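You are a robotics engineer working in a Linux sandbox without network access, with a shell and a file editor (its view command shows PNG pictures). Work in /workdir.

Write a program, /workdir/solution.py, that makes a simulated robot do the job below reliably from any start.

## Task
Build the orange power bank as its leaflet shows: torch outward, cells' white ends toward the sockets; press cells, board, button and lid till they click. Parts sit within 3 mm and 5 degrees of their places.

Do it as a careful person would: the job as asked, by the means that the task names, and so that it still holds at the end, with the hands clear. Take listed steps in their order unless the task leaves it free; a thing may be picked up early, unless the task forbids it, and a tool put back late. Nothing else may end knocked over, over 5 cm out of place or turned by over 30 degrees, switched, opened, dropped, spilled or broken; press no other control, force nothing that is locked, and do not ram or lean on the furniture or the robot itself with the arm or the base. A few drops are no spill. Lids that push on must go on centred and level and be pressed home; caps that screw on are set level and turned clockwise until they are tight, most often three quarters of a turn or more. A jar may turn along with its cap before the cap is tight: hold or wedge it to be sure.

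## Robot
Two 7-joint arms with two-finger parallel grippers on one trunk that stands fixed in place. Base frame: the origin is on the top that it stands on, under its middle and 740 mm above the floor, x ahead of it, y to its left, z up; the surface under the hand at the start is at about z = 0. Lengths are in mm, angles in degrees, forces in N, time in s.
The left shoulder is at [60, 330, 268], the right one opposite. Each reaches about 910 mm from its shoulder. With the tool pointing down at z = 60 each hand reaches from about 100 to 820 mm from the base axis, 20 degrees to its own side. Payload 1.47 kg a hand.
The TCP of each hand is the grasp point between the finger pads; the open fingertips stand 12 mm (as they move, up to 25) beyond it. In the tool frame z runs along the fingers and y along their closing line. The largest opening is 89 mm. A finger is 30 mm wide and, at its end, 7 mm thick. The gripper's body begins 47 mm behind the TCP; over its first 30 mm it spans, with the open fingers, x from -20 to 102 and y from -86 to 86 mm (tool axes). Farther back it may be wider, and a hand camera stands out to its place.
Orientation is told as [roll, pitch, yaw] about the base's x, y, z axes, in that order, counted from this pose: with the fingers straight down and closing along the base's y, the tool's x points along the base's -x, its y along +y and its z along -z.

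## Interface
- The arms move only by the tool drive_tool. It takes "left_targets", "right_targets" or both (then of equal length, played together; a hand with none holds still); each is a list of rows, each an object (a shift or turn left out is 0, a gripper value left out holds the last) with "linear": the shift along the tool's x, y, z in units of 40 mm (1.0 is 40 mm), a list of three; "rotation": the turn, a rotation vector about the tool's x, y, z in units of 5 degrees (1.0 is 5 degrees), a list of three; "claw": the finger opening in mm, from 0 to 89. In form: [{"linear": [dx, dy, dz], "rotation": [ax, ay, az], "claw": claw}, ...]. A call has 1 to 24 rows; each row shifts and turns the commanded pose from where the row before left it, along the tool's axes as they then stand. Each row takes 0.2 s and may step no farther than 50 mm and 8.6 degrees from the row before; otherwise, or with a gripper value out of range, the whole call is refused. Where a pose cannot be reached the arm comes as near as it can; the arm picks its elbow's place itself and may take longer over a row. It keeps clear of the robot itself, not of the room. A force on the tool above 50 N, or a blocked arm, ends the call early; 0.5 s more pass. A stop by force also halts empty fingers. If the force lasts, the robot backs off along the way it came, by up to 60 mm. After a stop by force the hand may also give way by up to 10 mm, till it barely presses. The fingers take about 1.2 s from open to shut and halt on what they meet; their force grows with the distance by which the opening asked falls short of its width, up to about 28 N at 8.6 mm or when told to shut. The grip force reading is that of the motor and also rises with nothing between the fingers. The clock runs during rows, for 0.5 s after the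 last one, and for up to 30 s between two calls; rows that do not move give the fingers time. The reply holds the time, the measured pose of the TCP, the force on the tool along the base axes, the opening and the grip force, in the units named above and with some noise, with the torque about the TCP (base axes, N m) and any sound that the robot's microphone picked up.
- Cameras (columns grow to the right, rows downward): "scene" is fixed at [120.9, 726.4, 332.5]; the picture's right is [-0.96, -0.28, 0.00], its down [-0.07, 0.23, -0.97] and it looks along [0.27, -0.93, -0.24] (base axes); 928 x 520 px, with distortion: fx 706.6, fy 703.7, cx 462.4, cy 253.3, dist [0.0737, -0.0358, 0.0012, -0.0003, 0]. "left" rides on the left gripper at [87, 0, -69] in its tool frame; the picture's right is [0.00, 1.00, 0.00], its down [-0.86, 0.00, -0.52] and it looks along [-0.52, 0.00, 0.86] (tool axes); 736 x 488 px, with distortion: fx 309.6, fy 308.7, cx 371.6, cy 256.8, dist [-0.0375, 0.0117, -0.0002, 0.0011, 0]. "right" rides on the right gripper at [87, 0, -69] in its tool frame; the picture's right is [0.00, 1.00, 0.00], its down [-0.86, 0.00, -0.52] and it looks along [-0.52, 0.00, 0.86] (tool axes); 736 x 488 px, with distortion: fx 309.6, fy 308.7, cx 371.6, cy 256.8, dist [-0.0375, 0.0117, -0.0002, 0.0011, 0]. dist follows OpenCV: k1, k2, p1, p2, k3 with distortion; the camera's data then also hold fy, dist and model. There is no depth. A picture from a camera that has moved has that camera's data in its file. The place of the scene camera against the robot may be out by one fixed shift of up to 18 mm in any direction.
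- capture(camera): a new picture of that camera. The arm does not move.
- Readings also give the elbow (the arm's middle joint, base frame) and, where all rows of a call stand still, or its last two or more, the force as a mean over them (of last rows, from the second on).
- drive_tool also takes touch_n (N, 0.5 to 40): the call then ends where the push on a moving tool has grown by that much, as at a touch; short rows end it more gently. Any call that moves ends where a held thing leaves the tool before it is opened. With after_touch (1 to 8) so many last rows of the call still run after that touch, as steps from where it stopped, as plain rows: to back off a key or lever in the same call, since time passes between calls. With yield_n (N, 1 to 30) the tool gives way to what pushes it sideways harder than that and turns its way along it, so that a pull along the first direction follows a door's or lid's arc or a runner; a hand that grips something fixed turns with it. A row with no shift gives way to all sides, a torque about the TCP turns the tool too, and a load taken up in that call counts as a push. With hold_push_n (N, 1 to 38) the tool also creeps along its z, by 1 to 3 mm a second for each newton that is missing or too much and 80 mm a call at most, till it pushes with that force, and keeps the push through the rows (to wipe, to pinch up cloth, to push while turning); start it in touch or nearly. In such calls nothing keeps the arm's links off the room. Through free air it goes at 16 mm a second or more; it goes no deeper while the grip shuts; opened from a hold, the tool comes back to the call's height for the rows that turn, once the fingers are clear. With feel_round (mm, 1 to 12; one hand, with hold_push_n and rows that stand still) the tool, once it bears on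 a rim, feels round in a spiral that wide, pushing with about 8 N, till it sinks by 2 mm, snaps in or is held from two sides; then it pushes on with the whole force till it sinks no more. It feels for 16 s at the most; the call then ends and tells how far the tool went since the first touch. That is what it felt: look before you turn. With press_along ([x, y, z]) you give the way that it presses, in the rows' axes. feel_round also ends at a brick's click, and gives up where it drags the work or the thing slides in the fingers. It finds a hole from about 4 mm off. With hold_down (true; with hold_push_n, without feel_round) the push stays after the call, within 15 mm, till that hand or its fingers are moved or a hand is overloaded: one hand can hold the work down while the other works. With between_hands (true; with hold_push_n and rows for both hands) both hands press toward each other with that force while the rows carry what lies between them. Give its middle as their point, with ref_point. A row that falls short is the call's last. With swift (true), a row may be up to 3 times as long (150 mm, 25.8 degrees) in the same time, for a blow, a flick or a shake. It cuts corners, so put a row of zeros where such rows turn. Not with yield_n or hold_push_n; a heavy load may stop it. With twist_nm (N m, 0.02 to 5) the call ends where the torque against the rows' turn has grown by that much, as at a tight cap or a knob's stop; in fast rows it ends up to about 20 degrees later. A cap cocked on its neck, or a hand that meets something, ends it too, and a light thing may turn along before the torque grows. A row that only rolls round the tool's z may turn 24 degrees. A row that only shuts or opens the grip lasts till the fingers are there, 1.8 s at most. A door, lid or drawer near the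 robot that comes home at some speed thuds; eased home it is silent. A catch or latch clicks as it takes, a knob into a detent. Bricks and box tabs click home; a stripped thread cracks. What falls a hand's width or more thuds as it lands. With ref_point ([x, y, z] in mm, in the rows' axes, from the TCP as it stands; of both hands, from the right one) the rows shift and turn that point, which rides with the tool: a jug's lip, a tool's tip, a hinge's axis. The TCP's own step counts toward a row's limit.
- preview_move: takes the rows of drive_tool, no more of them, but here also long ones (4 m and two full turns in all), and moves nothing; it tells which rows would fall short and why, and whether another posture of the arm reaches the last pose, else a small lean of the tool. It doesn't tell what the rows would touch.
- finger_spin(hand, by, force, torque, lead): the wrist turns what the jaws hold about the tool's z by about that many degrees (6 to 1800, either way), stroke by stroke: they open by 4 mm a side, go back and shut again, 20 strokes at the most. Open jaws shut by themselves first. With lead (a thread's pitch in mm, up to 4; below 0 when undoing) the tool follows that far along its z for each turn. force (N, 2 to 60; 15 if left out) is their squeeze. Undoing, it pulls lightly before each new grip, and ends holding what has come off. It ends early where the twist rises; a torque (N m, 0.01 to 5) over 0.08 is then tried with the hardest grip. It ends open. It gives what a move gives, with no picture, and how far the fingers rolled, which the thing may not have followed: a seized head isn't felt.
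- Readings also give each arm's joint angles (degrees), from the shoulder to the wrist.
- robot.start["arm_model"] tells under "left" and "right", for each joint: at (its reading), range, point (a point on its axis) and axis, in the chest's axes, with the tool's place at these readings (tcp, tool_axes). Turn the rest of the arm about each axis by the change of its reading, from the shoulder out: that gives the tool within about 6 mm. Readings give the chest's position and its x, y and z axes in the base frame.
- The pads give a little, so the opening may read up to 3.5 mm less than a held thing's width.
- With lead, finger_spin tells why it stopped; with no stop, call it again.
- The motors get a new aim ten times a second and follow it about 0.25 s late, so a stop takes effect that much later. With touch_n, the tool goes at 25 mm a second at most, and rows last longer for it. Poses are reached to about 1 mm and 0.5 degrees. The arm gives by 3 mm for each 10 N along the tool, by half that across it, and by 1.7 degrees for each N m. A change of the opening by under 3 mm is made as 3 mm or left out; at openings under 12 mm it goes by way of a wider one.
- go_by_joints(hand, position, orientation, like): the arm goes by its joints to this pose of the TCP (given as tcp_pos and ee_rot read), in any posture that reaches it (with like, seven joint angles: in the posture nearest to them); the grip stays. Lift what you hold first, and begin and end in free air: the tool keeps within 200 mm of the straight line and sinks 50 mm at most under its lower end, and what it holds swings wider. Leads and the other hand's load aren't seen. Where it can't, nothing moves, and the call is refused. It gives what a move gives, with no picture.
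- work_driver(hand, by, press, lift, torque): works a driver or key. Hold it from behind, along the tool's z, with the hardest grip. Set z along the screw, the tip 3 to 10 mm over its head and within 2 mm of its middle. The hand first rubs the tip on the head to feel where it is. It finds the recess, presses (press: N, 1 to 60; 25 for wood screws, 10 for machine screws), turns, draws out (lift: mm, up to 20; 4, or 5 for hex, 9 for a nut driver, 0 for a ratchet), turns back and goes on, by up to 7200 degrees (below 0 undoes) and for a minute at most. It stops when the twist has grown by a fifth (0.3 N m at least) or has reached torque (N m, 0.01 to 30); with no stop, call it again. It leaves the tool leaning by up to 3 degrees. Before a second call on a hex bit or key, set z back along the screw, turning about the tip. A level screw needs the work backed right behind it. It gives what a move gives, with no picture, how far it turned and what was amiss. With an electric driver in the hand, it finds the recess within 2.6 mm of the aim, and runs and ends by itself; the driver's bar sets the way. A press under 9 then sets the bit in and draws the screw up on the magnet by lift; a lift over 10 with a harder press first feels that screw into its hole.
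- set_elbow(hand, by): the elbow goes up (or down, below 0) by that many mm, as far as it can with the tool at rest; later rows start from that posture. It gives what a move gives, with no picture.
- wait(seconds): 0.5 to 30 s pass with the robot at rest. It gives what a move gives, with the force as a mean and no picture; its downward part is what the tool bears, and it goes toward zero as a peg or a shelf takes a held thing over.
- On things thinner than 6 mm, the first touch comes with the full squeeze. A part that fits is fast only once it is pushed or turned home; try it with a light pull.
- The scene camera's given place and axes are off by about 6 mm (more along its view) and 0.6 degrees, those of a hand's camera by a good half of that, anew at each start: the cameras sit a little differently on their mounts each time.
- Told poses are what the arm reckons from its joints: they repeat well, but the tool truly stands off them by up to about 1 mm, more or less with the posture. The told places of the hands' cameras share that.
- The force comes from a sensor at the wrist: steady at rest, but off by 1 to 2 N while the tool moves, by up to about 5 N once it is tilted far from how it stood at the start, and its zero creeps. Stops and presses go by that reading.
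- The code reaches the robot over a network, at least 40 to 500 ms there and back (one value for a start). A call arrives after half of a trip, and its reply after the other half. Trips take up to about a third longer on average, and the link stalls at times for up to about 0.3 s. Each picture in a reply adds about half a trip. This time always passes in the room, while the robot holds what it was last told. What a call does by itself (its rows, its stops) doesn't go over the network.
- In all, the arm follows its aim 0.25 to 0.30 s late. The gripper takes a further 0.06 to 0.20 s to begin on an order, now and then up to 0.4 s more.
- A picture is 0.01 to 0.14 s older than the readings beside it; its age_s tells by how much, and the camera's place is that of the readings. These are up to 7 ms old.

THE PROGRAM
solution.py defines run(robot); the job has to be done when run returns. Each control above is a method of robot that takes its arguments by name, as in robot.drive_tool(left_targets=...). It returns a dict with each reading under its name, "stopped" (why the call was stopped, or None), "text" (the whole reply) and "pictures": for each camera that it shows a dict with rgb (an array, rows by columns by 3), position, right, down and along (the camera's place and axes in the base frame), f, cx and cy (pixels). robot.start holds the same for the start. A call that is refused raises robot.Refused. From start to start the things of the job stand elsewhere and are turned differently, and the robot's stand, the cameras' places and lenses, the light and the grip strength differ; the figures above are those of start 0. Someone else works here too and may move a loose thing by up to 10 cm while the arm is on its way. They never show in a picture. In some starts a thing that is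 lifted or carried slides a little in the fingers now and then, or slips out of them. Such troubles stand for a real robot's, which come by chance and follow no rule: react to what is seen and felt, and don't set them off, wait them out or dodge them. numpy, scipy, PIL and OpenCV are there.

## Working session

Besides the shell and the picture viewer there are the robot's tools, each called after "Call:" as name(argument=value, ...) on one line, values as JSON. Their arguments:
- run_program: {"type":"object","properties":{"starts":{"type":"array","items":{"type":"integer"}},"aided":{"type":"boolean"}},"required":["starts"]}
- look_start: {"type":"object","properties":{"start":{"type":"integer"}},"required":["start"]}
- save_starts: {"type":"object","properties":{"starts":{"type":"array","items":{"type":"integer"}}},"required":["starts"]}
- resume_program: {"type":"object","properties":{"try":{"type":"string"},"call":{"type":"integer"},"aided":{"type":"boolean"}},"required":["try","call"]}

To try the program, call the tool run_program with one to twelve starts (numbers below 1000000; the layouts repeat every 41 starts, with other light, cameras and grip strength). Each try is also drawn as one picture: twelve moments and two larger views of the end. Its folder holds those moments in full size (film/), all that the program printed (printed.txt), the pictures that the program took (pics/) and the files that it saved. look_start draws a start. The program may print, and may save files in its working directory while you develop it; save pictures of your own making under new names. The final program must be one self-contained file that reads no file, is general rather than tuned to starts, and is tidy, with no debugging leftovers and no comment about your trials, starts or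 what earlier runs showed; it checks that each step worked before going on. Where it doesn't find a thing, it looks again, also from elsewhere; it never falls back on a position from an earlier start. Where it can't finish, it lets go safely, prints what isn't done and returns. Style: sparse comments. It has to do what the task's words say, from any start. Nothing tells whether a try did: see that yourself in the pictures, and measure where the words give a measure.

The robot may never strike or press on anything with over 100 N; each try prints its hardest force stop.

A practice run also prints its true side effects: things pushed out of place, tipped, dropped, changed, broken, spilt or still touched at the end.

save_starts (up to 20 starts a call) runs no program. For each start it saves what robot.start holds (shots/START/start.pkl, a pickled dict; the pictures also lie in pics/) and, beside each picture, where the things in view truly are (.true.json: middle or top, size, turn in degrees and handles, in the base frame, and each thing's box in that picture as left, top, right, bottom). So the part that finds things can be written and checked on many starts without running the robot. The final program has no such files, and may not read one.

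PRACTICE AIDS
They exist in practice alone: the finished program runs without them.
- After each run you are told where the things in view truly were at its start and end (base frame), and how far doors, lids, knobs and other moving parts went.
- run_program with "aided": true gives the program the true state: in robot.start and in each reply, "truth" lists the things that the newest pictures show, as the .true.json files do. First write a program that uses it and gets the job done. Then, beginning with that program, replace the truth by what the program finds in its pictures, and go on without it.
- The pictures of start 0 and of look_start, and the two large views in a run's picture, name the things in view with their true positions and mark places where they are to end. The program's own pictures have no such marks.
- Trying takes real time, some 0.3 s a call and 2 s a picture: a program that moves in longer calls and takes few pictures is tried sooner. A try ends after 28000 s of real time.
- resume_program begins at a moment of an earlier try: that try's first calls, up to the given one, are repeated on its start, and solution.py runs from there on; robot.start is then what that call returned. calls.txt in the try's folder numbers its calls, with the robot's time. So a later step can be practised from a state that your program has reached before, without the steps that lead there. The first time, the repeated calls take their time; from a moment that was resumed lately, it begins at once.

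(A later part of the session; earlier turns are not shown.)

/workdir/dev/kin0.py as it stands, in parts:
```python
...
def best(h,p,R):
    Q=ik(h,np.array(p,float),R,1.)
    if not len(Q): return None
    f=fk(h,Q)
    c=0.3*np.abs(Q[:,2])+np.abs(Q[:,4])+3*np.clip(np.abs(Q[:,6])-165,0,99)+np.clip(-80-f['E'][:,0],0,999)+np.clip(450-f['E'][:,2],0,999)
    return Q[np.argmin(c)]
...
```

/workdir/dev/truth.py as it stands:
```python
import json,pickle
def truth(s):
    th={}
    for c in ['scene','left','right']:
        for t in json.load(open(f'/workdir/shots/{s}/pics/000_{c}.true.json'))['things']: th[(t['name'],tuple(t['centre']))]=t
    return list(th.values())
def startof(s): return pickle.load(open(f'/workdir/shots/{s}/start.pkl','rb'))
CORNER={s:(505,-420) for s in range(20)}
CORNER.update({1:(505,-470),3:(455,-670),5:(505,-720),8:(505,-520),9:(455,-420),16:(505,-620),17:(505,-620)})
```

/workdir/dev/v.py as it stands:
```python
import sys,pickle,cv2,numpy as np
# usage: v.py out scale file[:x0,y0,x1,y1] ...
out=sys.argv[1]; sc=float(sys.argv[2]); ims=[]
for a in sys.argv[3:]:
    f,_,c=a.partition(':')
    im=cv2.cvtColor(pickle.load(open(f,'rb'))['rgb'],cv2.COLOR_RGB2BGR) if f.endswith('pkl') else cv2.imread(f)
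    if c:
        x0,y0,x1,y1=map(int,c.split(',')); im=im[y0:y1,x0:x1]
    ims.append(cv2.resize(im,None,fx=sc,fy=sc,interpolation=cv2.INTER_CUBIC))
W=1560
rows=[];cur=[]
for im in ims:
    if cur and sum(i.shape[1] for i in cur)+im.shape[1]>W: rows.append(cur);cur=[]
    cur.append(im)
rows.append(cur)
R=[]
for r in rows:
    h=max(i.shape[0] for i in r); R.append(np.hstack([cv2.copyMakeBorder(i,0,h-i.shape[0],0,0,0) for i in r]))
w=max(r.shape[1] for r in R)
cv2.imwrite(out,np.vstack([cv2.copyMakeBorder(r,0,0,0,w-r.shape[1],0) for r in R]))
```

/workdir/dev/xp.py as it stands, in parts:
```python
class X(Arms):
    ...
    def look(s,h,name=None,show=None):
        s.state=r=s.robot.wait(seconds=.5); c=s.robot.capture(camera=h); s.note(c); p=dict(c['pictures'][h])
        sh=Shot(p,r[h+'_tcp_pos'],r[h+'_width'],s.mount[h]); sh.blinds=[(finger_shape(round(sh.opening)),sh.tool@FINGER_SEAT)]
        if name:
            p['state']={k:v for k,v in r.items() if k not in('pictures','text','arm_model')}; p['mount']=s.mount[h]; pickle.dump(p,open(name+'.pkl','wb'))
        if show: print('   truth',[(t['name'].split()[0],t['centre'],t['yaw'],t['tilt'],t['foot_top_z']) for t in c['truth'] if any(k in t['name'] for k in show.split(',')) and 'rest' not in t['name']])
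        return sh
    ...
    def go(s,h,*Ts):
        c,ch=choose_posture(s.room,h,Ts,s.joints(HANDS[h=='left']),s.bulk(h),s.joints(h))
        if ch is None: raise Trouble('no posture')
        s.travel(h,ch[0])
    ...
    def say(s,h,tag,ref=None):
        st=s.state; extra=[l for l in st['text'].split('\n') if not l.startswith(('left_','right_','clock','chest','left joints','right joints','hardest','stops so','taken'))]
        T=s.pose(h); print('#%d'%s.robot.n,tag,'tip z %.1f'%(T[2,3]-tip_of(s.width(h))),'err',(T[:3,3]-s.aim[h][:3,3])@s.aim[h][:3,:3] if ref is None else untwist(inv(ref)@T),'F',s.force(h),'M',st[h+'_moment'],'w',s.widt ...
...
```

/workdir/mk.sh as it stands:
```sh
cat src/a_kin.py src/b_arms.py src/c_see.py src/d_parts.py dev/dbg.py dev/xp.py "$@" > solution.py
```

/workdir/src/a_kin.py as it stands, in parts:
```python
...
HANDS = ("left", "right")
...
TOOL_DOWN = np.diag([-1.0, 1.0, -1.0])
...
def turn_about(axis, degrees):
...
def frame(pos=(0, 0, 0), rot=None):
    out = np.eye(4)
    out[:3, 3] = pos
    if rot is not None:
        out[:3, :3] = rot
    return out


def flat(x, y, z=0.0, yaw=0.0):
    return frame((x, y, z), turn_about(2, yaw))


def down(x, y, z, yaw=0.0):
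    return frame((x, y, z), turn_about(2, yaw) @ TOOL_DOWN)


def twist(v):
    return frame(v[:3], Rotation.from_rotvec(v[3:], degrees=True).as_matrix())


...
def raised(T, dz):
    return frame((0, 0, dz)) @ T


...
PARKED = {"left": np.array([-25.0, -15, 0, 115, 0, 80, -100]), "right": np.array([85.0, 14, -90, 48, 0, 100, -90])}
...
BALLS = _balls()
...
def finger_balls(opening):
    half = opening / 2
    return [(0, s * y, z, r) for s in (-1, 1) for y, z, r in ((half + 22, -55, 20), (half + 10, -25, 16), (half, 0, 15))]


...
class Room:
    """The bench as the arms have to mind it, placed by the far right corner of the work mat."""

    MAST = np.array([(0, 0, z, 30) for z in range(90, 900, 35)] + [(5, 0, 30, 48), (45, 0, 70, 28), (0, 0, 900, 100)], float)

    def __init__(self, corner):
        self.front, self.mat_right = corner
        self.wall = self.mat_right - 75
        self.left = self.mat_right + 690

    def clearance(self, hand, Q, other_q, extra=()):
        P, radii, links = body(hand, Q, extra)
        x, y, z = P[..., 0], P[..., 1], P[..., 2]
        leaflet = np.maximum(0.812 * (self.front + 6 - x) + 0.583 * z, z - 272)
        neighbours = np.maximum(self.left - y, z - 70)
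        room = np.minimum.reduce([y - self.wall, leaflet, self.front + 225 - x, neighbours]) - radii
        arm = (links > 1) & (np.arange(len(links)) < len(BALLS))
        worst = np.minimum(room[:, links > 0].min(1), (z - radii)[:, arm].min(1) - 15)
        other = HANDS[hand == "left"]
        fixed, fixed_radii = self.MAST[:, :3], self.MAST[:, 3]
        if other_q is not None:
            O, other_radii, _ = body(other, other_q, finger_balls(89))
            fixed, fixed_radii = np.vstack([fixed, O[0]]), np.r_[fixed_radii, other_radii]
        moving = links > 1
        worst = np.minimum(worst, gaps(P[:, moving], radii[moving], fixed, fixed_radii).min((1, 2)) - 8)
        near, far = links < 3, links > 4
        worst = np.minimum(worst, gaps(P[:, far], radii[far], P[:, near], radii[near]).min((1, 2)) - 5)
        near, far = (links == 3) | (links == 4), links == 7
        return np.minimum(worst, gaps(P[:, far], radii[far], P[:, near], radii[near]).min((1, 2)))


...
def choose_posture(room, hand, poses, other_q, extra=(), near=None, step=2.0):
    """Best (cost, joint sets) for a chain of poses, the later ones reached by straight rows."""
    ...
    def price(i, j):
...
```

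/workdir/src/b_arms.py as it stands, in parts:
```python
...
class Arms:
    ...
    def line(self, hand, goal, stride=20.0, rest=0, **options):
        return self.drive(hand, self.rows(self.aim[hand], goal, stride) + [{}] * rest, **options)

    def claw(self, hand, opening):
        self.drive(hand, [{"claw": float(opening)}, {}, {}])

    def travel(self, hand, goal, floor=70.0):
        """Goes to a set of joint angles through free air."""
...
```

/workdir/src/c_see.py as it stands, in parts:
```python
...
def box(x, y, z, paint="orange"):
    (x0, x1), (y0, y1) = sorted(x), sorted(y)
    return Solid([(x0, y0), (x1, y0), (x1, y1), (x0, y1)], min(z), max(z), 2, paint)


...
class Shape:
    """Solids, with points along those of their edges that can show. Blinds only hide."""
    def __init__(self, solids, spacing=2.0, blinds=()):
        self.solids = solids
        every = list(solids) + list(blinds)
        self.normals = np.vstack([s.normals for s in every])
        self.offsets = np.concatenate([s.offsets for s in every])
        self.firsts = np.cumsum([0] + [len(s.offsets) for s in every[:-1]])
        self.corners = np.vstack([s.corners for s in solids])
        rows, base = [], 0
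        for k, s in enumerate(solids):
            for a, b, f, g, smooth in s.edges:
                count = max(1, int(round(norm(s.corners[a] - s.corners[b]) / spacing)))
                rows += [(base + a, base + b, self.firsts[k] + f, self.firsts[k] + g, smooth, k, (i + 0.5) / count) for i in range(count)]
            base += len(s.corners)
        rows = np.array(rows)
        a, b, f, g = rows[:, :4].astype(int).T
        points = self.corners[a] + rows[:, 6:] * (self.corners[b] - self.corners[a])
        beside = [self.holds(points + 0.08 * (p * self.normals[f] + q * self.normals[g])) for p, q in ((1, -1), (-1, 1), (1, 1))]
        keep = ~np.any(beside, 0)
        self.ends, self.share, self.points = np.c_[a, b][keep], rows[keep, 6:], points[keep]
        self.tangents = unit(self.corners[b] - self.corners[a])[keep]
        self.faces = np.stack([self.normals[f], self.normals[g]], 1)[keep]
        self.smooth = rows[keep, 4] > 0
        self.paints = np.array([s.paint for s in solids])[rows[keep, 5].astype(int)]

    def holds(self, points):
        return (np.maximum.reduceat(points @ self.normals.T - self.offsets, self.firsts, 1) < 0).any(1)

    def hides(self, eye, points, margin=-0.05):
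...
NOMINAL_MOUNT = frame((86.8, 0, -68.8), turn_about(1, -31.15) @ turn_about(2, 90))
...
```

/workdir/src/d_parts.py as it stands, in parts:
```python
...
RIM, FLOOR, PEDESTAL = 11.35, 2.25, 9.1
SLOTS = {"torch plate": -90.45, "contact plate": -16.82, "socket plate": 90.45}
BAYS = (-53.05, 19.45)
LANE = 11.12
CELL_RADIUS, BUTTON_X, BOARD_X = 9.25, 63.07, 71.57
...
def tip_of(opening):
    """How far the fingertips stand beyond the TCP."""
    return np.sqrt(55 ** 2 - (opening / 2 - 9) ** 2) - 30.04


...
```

View /workdir/pics/t.png

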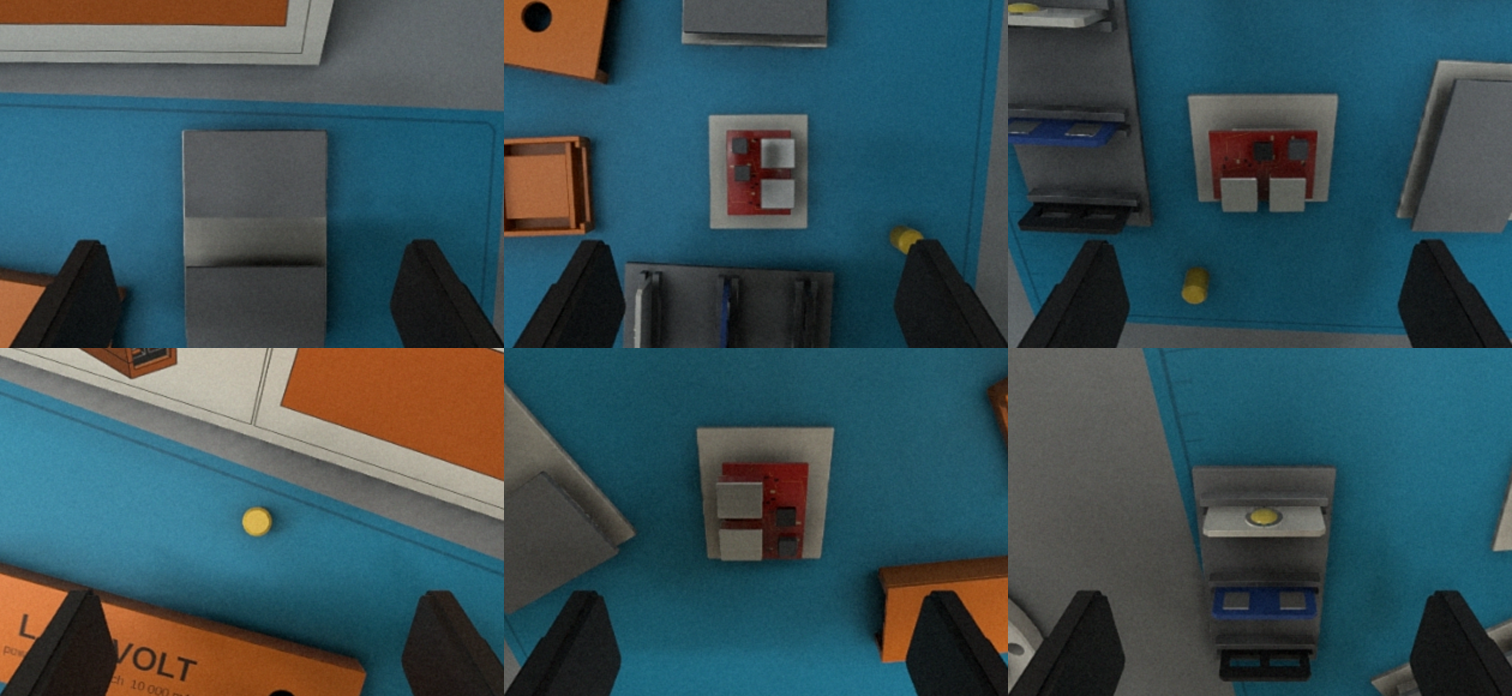

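```bash
cd /workdir; python3 - <<'E'
import re
s=open('src/a_kin.py').read()
s=s.replace('''    MAST = np.array([(0, 0, z, 30) for z in range(90, 900, 35)] + [(5, 0, 30, 48), (45, 0, 70, 28), (0, 0, 900, 100)], float)
''','''    MAST = np.array([(0, 0, z, 20 + z / 60) for z in range(120, 900, 30)] + [(0, 0, 25, 52), (0, 0, 62, 42), (0, 0, 900, 100)]
                    + [(x, y, 97, 15) for x in range(-100, 60, 26) for y in (-13, 13)], float)
''')
s=s.replace("self.wall = self.mat_right - 75","self.wall = self.mat_right - 60")
s=s.replace('''        arm = (links > 1) & (np.arange(len(links)) < len(BALLS))
        worst = np.minimum(room[:, links > 0].min(1), (z - radii)[:, arm].min(1) - 15)
''','''        arm = (links > 1) & (np.arange(len(links)) < len(BALLS))
        worst = np.minimum(room[:, links > 1].min(1), (z - radii)[:, arm].min(1) - 22)
''')
s=s.replace("fixed, fixed_radii).min((1, 2)) - 8)","fixed, fixed_radii).min((1, 2)) - 3)")
open('src/a_kin.py','w').write(s)

s=open('src/c_see.py').read()
s=s.replace('''    def holds(self, points):
        return (np.maximum.reduceat(points @ self.normals.T - self.offsets, self.firsts, 1) < 0).any(1)
''','''    def distance(self, points):
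        return np.maximum.reduceat(points @ self.normals.T - self.offsets, self.firsts, 1).min(1)
''')
s=s.replace("beside = [self.holds(points + 0.08 * (p * self.normals[f] + q * self.normals[g])) for p","beside = [self.distance(points + 0.08 * (p * self.normals[f] + q * self.normals[g])) < 0 for p")
open('src/c_see.py','w').write(s)
E
cat >> src/d_parts.py <<'E'
RESTS = {
    "plate rest": Shape([box((-52, 52), (-26, 26), (0, 4), "grey")]
                        + [box((x - 4, x + 4), (-23, 23), (0, 10), "grey") for x in (-38, 0, 38)], 3.0),
    "board rest": Shape([box((-24, 24), (-28, 28), (0, 3), "white"), box((-12, 12), (-15, 15), (0, 12.5), "white")], 3.0),
    "pad rest": Shape([box((-35, 35), (-52, 52), (0, 3), "white")]
                      + [box((-29, 29), (y - 14, y + 14), (0, 12.5), "white") for y in (-31, 31)], 3.0),
}


# ---------------------------------------------------------------- grasps

class Grasp:
    """The tool's pose in a part's frame. Awkward ones serve only to bring a part to a better spot."""

    def __init__(self, width, tips, yaw, shift=0.0, lean=0.0, direct=True, price=0.0):
        corner = 12.5 * abs(np.sin(np.radians(lean)))
        self.tips = frame((shift, 0, tips + corner)) @ down(0, 0, 0, yaw) @ frame(rot=turn_about(1, lean))
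        self.pose = self.tips @ frame((0, 0, -tip_of(width)))
        self.width, self.direct = width, direct
        self.price = price + abs(lean) + 0.04 * lean ** 2


def grasps_of(kind):
    ways, leans = (0, 180), (0, -12, 12, -24, 24)
    if kind in SLOTS:
        return [Grasp(2.5, 11 - abs(lean) / 20, yaw, 0, lean) for yaw in (-90, 90) for lean in leans]
    if kind == "cell":
        return ([Grasp(18.5, -2.5, yaw, shift, 0, price=abs(shift)) for yaw in ways for shift in (0, -13, 13)]
                + [Grasp(18.5, -6, yaw, shift, lean, False, abs(shift)) for yaw in ways for shift in (0, -24, 24)
                   for lean in (0, -18, 18, -32, 32)]
                + [Grasp(64, -5, yaw, 0, lean, False, 10) for yaw in (-90, 90) for lean in (0, -25, 25)])
    if kind == "board":
        return [Grasp(31, 3, yaw, -0.7, lean, lean == 0) for yaw in ways for lean in (0, -10, 10)]
    if kind == "button":
        return ([Grasp(12.2, 5.5, yaw, 7.5) for yaw in ways]
                + [Grasp(12.2, 2.5, 0, 0, lean, False) for lean in (0, -18, 18, -32, 32)])
    if kind == "pad":
        return [Grasp(39, -3 - abs(lean) / 20, 0, 0, lean) for lean in leans]
    return [Grasp(46.4, 3, yaw, shift, lean, price=abs(shift)) for yaw in ways for shift in (0, -30, 30) for lean in leans]


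def twins_of(kind):
    """Turns that leave a part looking the same, each with a price."""
    if kind == "cell":
        return [(frame(rot=turn_about(0, a)), 2 * abs(a)) for a in (0, -11, 11)]
    turns = {"button": range(0, 360, 30), "pad": (0, 180)}.get(kind, (0,))
    return [(flat(0, 0, 0, a), 0) for a in turns]
E
cat > dev/reach.py <<'E'
exec(open('/workdir/dev/lib.py').read()); exec(open('/workdir/dev/truth.py').read())
KIND={'torch plate':4,'contact plate':4,'socket plate':4,'cell':9.25,'board':13,'button':0,'pad':13,'lid':0}
SEAT={**{k:[flat(x,0,FLOOR)] for k,x in SLOTS.items()},'cell':[flat(b,LANE,17) for b in BAYS],'board':[flat(BOARD_X,0,PEDESTAL)],'button':[flat(BUTTON_X,0,12.7)],'pad':[flat(b,0,20.75) for b in BAYS],'lid':[flat(0,0,RIM)]}
for s in map(int,sys.argv[1:]):
    room=Room(CORNER[s]); th=truth(s); sh=[t for t in th if 'shell' in t['name']][0]; S=flat(*sh['centre'][:2],0,sh['yaw']); out=[]; t0=time.time()
    def cost(h,T,w): return choose_posture(room,h,[raised(T,40),T],PARKED[HANDS[h=='left']],finger_balls(w+12),None,4)[0]
    for t in th:
        k=[k for k in KIND if k in t['name'] and 'rest' not in t['name']]
        if not k: continue
        k=k[0]; P=flat(*t['centre'][:2],KIND[k],t['yaw']); best=(np.inf,); relay=(np.inf,)
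        for g in sorted(grasps_of(k),key=lambda g:g.price+100*(not g.direct)):
            if g.price+100*(not g.direct)>min(best[0],relay[0]): break
            for h in HANDS:
                c=min(cost(h,P@Y@g.pose,g.width)+p for Y,p in twins_of(k))+g.price
                if c+100<relay[0]: relay=(c+100,h)
                if g.direct and np.isfinite(c):
                    c+=max(min(cost(h,S@seat@Y@g.pose,g.width) for Y,p in (twins_of(k) if k=='pad' else twins_of(k)[:1])) for seat in SEAT[k])
                    if c<best[0]: best=(c,h,g.price)
        out.append(f"{k[:3]}:{best[1][0].upper()}{best[0]:.0f}"+(f"*{best[2]:.0f}" if best[2] else '') if best[0]<np.inf else f"{k[:3]}:RELAY-{relay[1][0]}{relay[0]-100:.0f}" if relay[0]<np.inf else f"{k[:3]}:NONE{t['centre'][:2]}")
    print(s,' '.join(out),'%.0fs'%(time.time()-t0),flush=True)
E
export OMP_NUM_THREADS=1 OPENBLAS_NUM_THREADS=1; (python3 dev/reach.py 0 1 2 3 4 5 6 7 8 9 > /tmp/a.txt &  python3 dev/reach.py 10 11 12 13 14 15 16 17 18 19 > /tmp/b.txt; wait); cat /tmp/a.txt /tmp/b.txt
```

```text
0 tor:L9 con:L25 soc:L14 pad:L20*18 pad:R47 cel:R7 cel:L33 cel:L9 cel:R6 boa:L0 but:L1 lid:L10 4s
1 tor:L2 con:R39*18 soc:R39*18 pad:R32 pad:R71 cel:L1 cel:L18 cel:L7 cel:L8 boa:R18 but:R91 lid:L1 4s
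2 tor:L3 con:L3 soc:R153*47 pad:L41*18 pad:R68 cel:L8 cel:L25 cel:L8 cel:L8 boa:RELAY-l0 but:RELAY-l0 lid:L12 4s
3 tor:R75 con:R47 soc:R24 pad:R47 pad:R76 cel:R79 cel:R79 cel:R51 cel:R82 boa:R28 but:R33 lid:R42 6s
4 tor:L2 con:L1 soc:L8 pad:L2 pad:L25 cel:L4 cel:L8 cel:L2 cel:R7 boa:L1 but:L12 lid:L17 3s
5 tor:R12 con:R25 soc:R50 pad:R42*18 pad:R38*18 cel:R49 cel:R90 cel:R39 cel:R40 boa:R41 but:R41 lid:R24*18 5s
6 tor:L1 con:L2 soc:L58*18 pad:L1 pad:L52 cel:L19 cel:L8 cel:L8 cel:L13 boa:L2 but:R51 lid:L6 5s
7 tor:L100 con:L16 soc:L3 pad:L34*18 pad:R38*18 cel:L8 cel:L9 cel:L15 cel:L7 boa:L2 but:L2 lid:L4 5s
8 tor:L24*18 con:R54 soc:R56 pad:R90*18 pad:R74 cel:L12 cel:L12 cel:R9 cel:L12 boa:R43 but:L21 lid:L69 5s
9 tor:L9 con:L33*18 soc:L82*47 pad:L4 pad:L55*18 cel:L11 cel:L4 cel:L9 cel:L28 boa:L51 but:L33 lid:L3 5s
10 tor:L36*18 con:L32*18 soc:L11 pad:L20*18 pad:L56*18 cel:L19 cel:L19 cel:L8 cel:L16 boa:L0 but:L0 lid:L2 6s
11 tor:L2 con:L4 soc:L16 pad:R18 pad:R21 cel:L1 cel:L8 cel:L2 cel:L11 boa:L2 but:RELAY-l95 lid:L7 4s
12 tor:L2 con:L2 soc:L1 pad:R41 pad:R20 cel:L3 cel:L1 cel:R42 cel:L20 boa:L2 but:L3 lid:L2 4s
13 tor:L1 con:L2 soc:L2 pad:L20*18 pad:R45 cel:L2 cel:R119*13 cel:L14 boa:L1 but:R29 lid:L2 4s
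14 tor:L2 con:L2 soc:L2 pad:L19*18 pad:R40 cel:L36*13 cel:L1 cel:L3 cel:L2 boa:L1 but:L1 lid:R7 4s
15 tor:L7 con:L1 soc:L66*18 pad:L41*18 pad:R70*18 cel:L16 cel:L9 cel:L20 cel:L8 boa:L50 but:L91 lid:L1 4s
16 tor:R56*18 con:R46 soc:R40*18 pad:R11 pad:R37 cel:R31 cel:R68 cel:R45 cel:R12 boa:R40 but:R12 lid:NONE[353.0, -626.0] 5s
17 tor:R42 con:R39 soc:R42*18 pad:R7 pad:NONE[494.0, -538.0] cel:R14 cel:R10 cel:R8 cel:R61 boa:R27 but:R33 lid:R22 4s
18 tor:L2 con:L1 soc:L3 pad:R68*18 pad:R24 cel:L8 cel:L11 cel:L3 boa:L1 but:R16 lid:L0 3s
19 tor:L2 con:L2 soc:L46 pad:L30*18 pad:R79 cel:L12 cel:L8 cel:L14 cel:L8 boa:RELAY-l0 but:L66 lid:L46 5s
```

```bash
cd /workdir; python3 - <<'E'
exec(open('/workdir/dev/truth.py').read())
for s in range(20):
    print(s,CORNER[s],[(t['name'].split()[-1],t['centre'][:2],t['yaw']) for t in truth(s) if any(k in t['name'] for k in ('shell','lid','pad rest','leaflet'))])
E
```

```text
0 (505, -420) [('shell', [265.0, -91.0], -22.0), ('lid', [449.0, -82.0], -71.0), ('rest', [445.0, -305.0], -90.0), ('leaflet', [615.0, -147.0], -91.0)]
1 (505, -470) [('shell', [266.0, -167.0], -5.0), ('lid', [408.0, -182.0], -89.0), ('leaflet', [622.0, -166.0], -91.0)]
2 (505, -420) [('shell', [125.0, -162.0], -100.0), ('lid', [453.0, 148.0], 15.0), ('leaflet', [619.0, -130.0], -90.0), ('rest', [390.0, -373.0], -95.0)]
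3 (455, -670) [('shell', [236.0, -368.0], 42.0), ('lid', [372.0, -382.0], -89.0), ('leaflet', [569.0, 200.0], -90.0)]
4 (505, -420) [('shell', [328.0, -119.0], -89.0), ('lid', [455.0, 23.0], -93.0), ('rest', [439.0, -186.0], -86.0), ('leaflet', [619.0, -130.0], -90.0)]
5 (505, -720) [('shell', [280.0, -376.0], 149.0), ('lid', [440.0, -470.0], 81.0)]
6 (505, -420) [('shell', [203.0, -122.0], -138.0), ('lid', [441.0, 65.0], -93.0), ('rest', [452.0, -206.0], -94.0), ('leaflet', [619.0, -118.0], -90.0)]
7 (505, -420) [('shell', [177.0, -87.0], 9.0), ('lid', [440.0, -85.0], 84.0), ('leaflet', [617.0, -101.0], -92.0)]
8 (505, -520) [('shell', [285.0, 93.0], -180.0), ('lid', [368.0, -290.0], 173.0), ('rest', [357.0, -490.0], -85.0), ('leaflet', [616.0, -237.0], -90.0)]
9 (455, -420) [('shell', [143.0, -123.0], 152.0), ('lid', [389.0, -119.0], -94.0), ('leaflet', [568.0, -130.0], -91.0), ('rest', [397.0, -301.0], -86.0)]
10 (505, -420) [('shell', [277.0, -170.0], 0.0), ('lid', [415.0, -120.0], -90.0), ('leaflet', [619.0, -130.0], -90.0)]
11 (505, -420) [('shell', [339.0, -119.0], -96.0), ('lid', [443.0, -162.0], -97.0), ('rest', [366.0, -365.0], -98.0), ('leaflet', [625.0, -142.0], -90.0)]
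12 (505, -420) [('shell', [254.0, -65.0], 2.0), ('lid', [407.0, -104.0], -92.0), ('rest', [314.0, -372.0], -76.0)]
13 (505, -420) [('shell', [309.0, -130.0], -84.0), ('lid', [402.0, -137.0], -96.0), ('leaflet', [619.0, -112.0], -89.0)]
14 (505, -420) [('shell', [302.0, -113.0], -81.0), ('lid', [313.0, 145.0], -7.0), ('rest', [441.0, -319.0], -91.0)]
15 (505, -420) [('shell', [125.0, -138.0], -100.0), ('lid', [405.0, -41.0], 5.0), ('leaflet', [620.0, -115.0], -92.0)]
16 (505, -620) [('shell', [361.0, -339.0], -100.0), ('lid', [353.0, -626.0], -12.0)]
17 (505, -620) [('shell', [358.0, -394.0], -178.0), ('lid', [449.0, -229.0], -79.0), ('leaflet', [618.0, -254.0], -91.0)]
18 (505, -420) [('shell', [293.0, -115.0], 122.0), ('lid', [414.0, -138.0], -85.0), ('leaflet', [619.0, -146.0], -88.0), ('rest', [347.0, -392.0], -61.0)]
19 (505, -420) [('shell', [130.0, -109.0], 95.0), ('lid', [472.0, -130.0], -96.0), ('rest', [444.0, -328.0], -85.0), ('leaflet', [619.0, -130.0], -90.0)]
```

```bash
cd /workdir; python3 dev/v.py pics/t.png 0.8 shots/16/pics/000_{scene,right}.png shots/17/pics/000_{scene,right}.png && echo ok
```

```text
ok
```

View /workdir/pics/t.png

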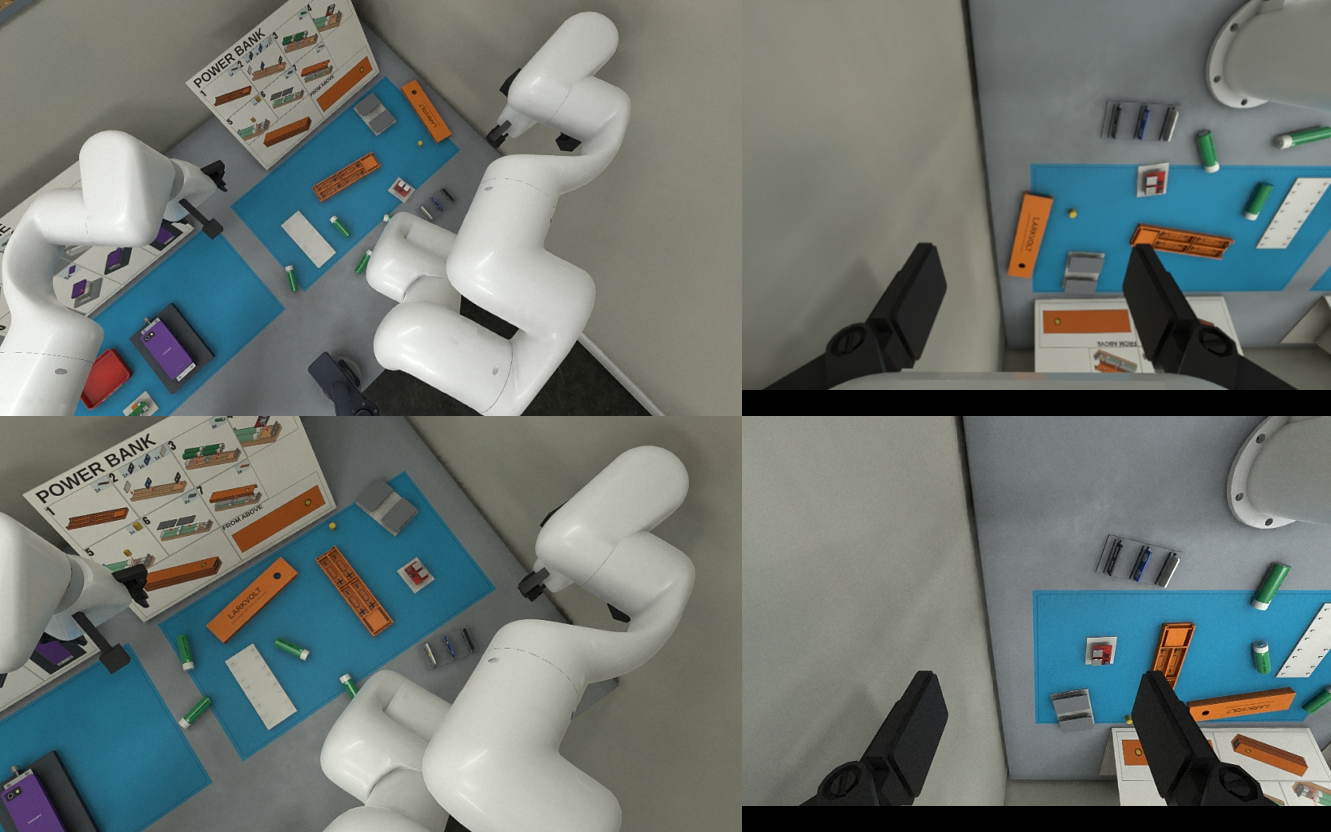

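```bash
cd /workdir; cat dev/e10.py | head -30; cat > dev/e12.py <<'E'
import re
def run(robot):
    A=X(robot); A.travel('right',PARKED['right']); h='left'; A.mount[h]=NOMINAL_MOUNT@twist(np.array([-2.491, -2.114, 1.422, -0.196, -0.101, -0.175]))
    B=np.array([60,-330.]); az=60; u=np.array([np.cos(np.radians(az)),np.sin(np.radians(az))])
    def pose(r,z,yaw,tilt): # tips at r, hand leaning away from the base
        R=turn_about(2,az)@turn_about(1,tilt)@turn_about(2,yaw)@TOOL_DOWN
        return frame((*(B+u*r),z),R)@frame((0,0,-25))
    for yaw in (0,45,90,135,180):
        out=[]
        for w,z,tilt in ((89,15,0),(15,15,0),(15,55,0),(15,15,12),(15,15,24)):
            try: A.go(h,pose(230,60,yaw,tilt),pose(190,z,yaw,tilt))
            except Trouble as e: out.append(None); continue
            A.claw(h,w)
            rows=A.rows(A.aim[h],pose(190,z,yaw,tilt),200)+A.rows(pose(190,z,yaw,tilt),pose(190-23*6,z,yaw,tilt),6.001)
            t=A.robot.preview_move(left_targets=rows)['text']
            m=re.search(r'\(row (\d+): ([^;]*); short by ([\d.]+)',t)
            out.append((w,z,tilt,190-6*(int(m[1])-1)+float(m[3]),m[2][-12:]) if m else (w,z,tilt,'ok'))
        print(yaw,out)
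    S=flat(309.5,-130,0,-84); G=down(0,0,3+tip_of(46.4),0); A.claw(h,58)
    A.go(h,raised(S@G,40),S@G); A.line(h,S@G,10,rest=2); A.claw(h,30); A.say(h,'shut')
    S2=flat(290,-40,0,-40); A.line(h,raised(S@G,40)); A.line(h,raised(S2@G,40)); A.line(h,raised(S2@G,7)); A.claw(h,58); A.line(h,raised(S2@G,100)); A.look(h,None,'shell')
E
sh mk.sh dev/e12.py
```

```text
def run(robot):
    A=X(robot); A.travel('right',PARKED['right']); A.claw('left',32); A.claw('right',32)
    first=3
    def probe(h,c,ang,yaw,z,r0=260,r1=40,pitch=0):
        nonlocal first
        d=np.array([np.cos(np.radians(ang)),np.sin(np.radians(ang))])
        R=turn_about(2,ang+yaw)@turn_about(1,pitch)@TOOL_DOWN
        Ts=[frame((*(c+r*d),z),R) for r in np.linspace(r0,r1,23)]
        try: A.go(h,raised(Ts[0],70),raised(Ts[3],70))
        except Trouble as e: print(h,c,ang,yaw,'skip',e); return
        rows=[];last=A.aim[h]
        for T in Ts: v=untwist(inv(last)@T); rows.append({'linear':(v[:3]/40).tolist(),'rotation':(v[3:]/5).tolist()}); last=T
        t=A.robot.preview_move(**{h+'_targets':rows})['text']
        q=A.joints(h); cl=[]
        for T in Ts: q,ok=follow(h,q,T); q=q[0]; cl.append(A.room.clearance(h,q,A.joints(HANDS[h=='left']),A.bulk(h))[0] if ok[0] else -999)
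        import re; m=re.search(r'rows? (\d+)',t); k=int(m[1])-1 if m else None
        print(h,c,ang,yaw,'first bad r',None if k is None else r0+(r1-r0)*k/22,'my clearance there',None if k is None else np.array(cl[max(k-1,0):k+1]),t[:330 if first>0 else 110].replace('\n',' | ')); first-=1
    for yaw in(0,90,180,270): probe('left',np.array([60,-330]),45,yaw,30)
    for yaw in(0,90,180,270): probe('left',np.array([0,0]),25,yaw,30)
    for yaw in(0,180): probe('left',np.array([0,0]),60,yaw,30)
    A.travel('left',PARKED['left'])
    for yaw in(0,90,180,270): probe('right',np.array([60,-330]),30,yaw,30,290,70)
    for yaw in(0,90,180,270): probe('right',np.array([0,0]),-10,yaw,30)
```

Call:
resume_program(try="016_start13", call=12, aided=true)

```text
start 13: the program ran to its end; ended at 127 s after 81 calls; force stops 0; side effects: none; picture: runs/018_start13/film.png
truly, at the start (base frame, mm): orange bank shell middle [309.0, -130.0, 6.0], turned -84.0 degrees; white torch plate middle [256.0, -257.0, 15.0], turned -89.0 degrees; blue contact plate middle [256.0, -295.0, 15.0], turned -89.0 degrees; black socket plate middle [257.0, -333.0, 15.0], turned -89.0 degrees; grey foam pad middle [413.0, -298.0, 15.0], turned -88.0 degrees; grey foam pad middle [475.0, -296.0, 15.0], turned -88.0 degrees; green battery cell middle [165.0, -217.0, 9.0], turned -26.0 degrees; green battery cell middle [99.0, 48.0, 9.0], turned 109.0 degrees; green battery cell middle [470.0, -33.0, 9.0], turned -89.0 degrees; red power board middle [331.0, -306.0, 17.0], turned -86.0 degrees; yellow push button middle [303.0, -379.0, 7.0], turned -65.0 degrees; orange bank lid middle [402.0, -137.0, 7.0], turned -96.0 degrees; leaflet middle [619.0, -112.0, 133.0],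 turned -89.0 degrees; white cell rest middle [305.0, 45.0, 3.0], turned -90.0 degrees; power board rest middle [331.0, -305.0, 7.0], turned -86.0 degrees; grey plate rest middle [256.0, -295.0, 5.0], turned -89.0 degrees
truly, at the end (base frame, mm): orange bank shell middle [290.0, -40.0, 10.0], turned -40.0 degrees; white torch plate middle [256.0, -257.0, 15.0], turned -89.0 degrees; blue contact plate middle [256.0, -295.0, 15.0], turned -89.0 degrees; black socket plate middle [257.0, -333.0, 15.0], turned -89.0 degrees; grey foam pad middle [413.0, -298.0, 15.0], turned -88.0 degrees; grey foam pad middle [475.0, -296.0, 15.0], turned -88.0 degrees; green battery cell middle [169.0, -139.0, 9.0], turned -113.0 degrees; green battery cell middle [165.0, -217.0, 9.0], turned -26.0 degrees; green battery cell middle [99.0, 48.0, 9.0], turned 109.0 degrees; green battery cell middle [470.0, -33.0, 9.0], turned -89.0 degrees; red power board middle [331.0, -306.0, 17.0], turned -86.0 degrees; yellow push button middle [303.0, -379.0, 7.0], turned -65.0 degrees; orange bank lid middle [402.0, -137.0, 7.0], turned -96.0 degrees; white cell rest middle [305.0, 45.0, 3.0], turned -90.0 degrees; grey plate rest middle [256.0, -295.0, 5.0], turned -89.0 degrees; power board rest middle [331.0, -305.0, 7.0], turned -86.0 degrees
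0 [(89, 15, 0, 173.0, "robot's body"), (15, 15, 0, 173.0, "robot's body"), (15, 55, 0, 172.0, "robot's body"), (15, 15, 12, 147.0, "robot's body"), (15, 15, 24, 118.0, "robot's body")]
45 [(89, 15, 0, 119.0, "robot's body"), (15, 15, 0, 119.0, "robot's body"), (15, 55, 0, 117.0, 'he other arm'), (15, 15, 12, 96.0, "robot's body"), (15, 15, 24, 90.0, "robot's body")]
90 [(89, 15, 0, 153.0, "robot's body"), (15, 15, 0, 135.0, "robot's body"), (15, 55, 0, 124.0, 'he other arm'), (15, 15, 12, 118.0, "robot's body"), (15, 15, 24, 95.0, "robot's body")]
135 [(89, 15, 0, 127.0, "robot's body"), (15, 15, 0, 117.0, "robot's body"), (15, 55, 0, 112.0, 'he other arm'), (15, 15, 12, 101.0, "robot's body"), (15, 15, 24, 90.0, "robot's body")]
180 [(89, 15, 0, 120.0, 'he other arm'), (15, 15, 0, 120.0, 'he other arm'), (15, 55, 0, 124.0, "robot's body"), (15, 15, 12, 96.0, "robot's body"), (15, 15, 24, 84.0, "robot's body")]
#74 shut tip z 3.3 err [ 0.13 -0.29 -0.3 ] F [ 0.1 -0.1  0.2] M [0.0, -0.02, 0.03] w 46.5 g 27.6 []
   truth [('orange', [290.0, -40.0, 10.0], -40.0, 3, [0.0, 19.0])]
```

```bash
cd /workdir; ls runs/014_start13/pics | head -5; cat runs/014_start13/pics/$(ls runs/014_start13/pics | grep json | sed -n 5p) | head -c 900; echo; df -h /workdir | tail -1; du -sh runs; head -3 runs/014_start13/log.txt | cut -c1-200
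```

```text
085_left.json
085_left.png
088_left.json
088_left.png
096_left.json
{"position": [134.7, -218.9, 130.7], "right": [-0.9208, 0.39, -0.0034], "down": [0.3319, 0.7882, 0.5181], "along": [0.2047, 0.4759, -0.8553], "f": 309.6, "cx": 371.6, "cy": 256.8, "fy": 308.7, "dist": [-0.0375, 0.0117, -0.0002, 0.0011, 0], "model": "radial", "age_s": 0.017}
/dev/vda        252G  2.1G   80G   3% /
617M	runs
#1 go_by_joints left {} t=96.5 p=[326.7, -331.6, 80.6] r=[-0.1, 0.0, 1.1] F=[-0.1, 0.0, 0.0] M=[0.01, -0.01, 0.01] w=16.1 g=0.1 q=[66.3, 64.2, 4.3, 42.1, -4.0, 73.7, -109.6] dq=1.1
#2 wait None {'seconds': 0.5}
#3 capture None {'camera': 'left'}
```

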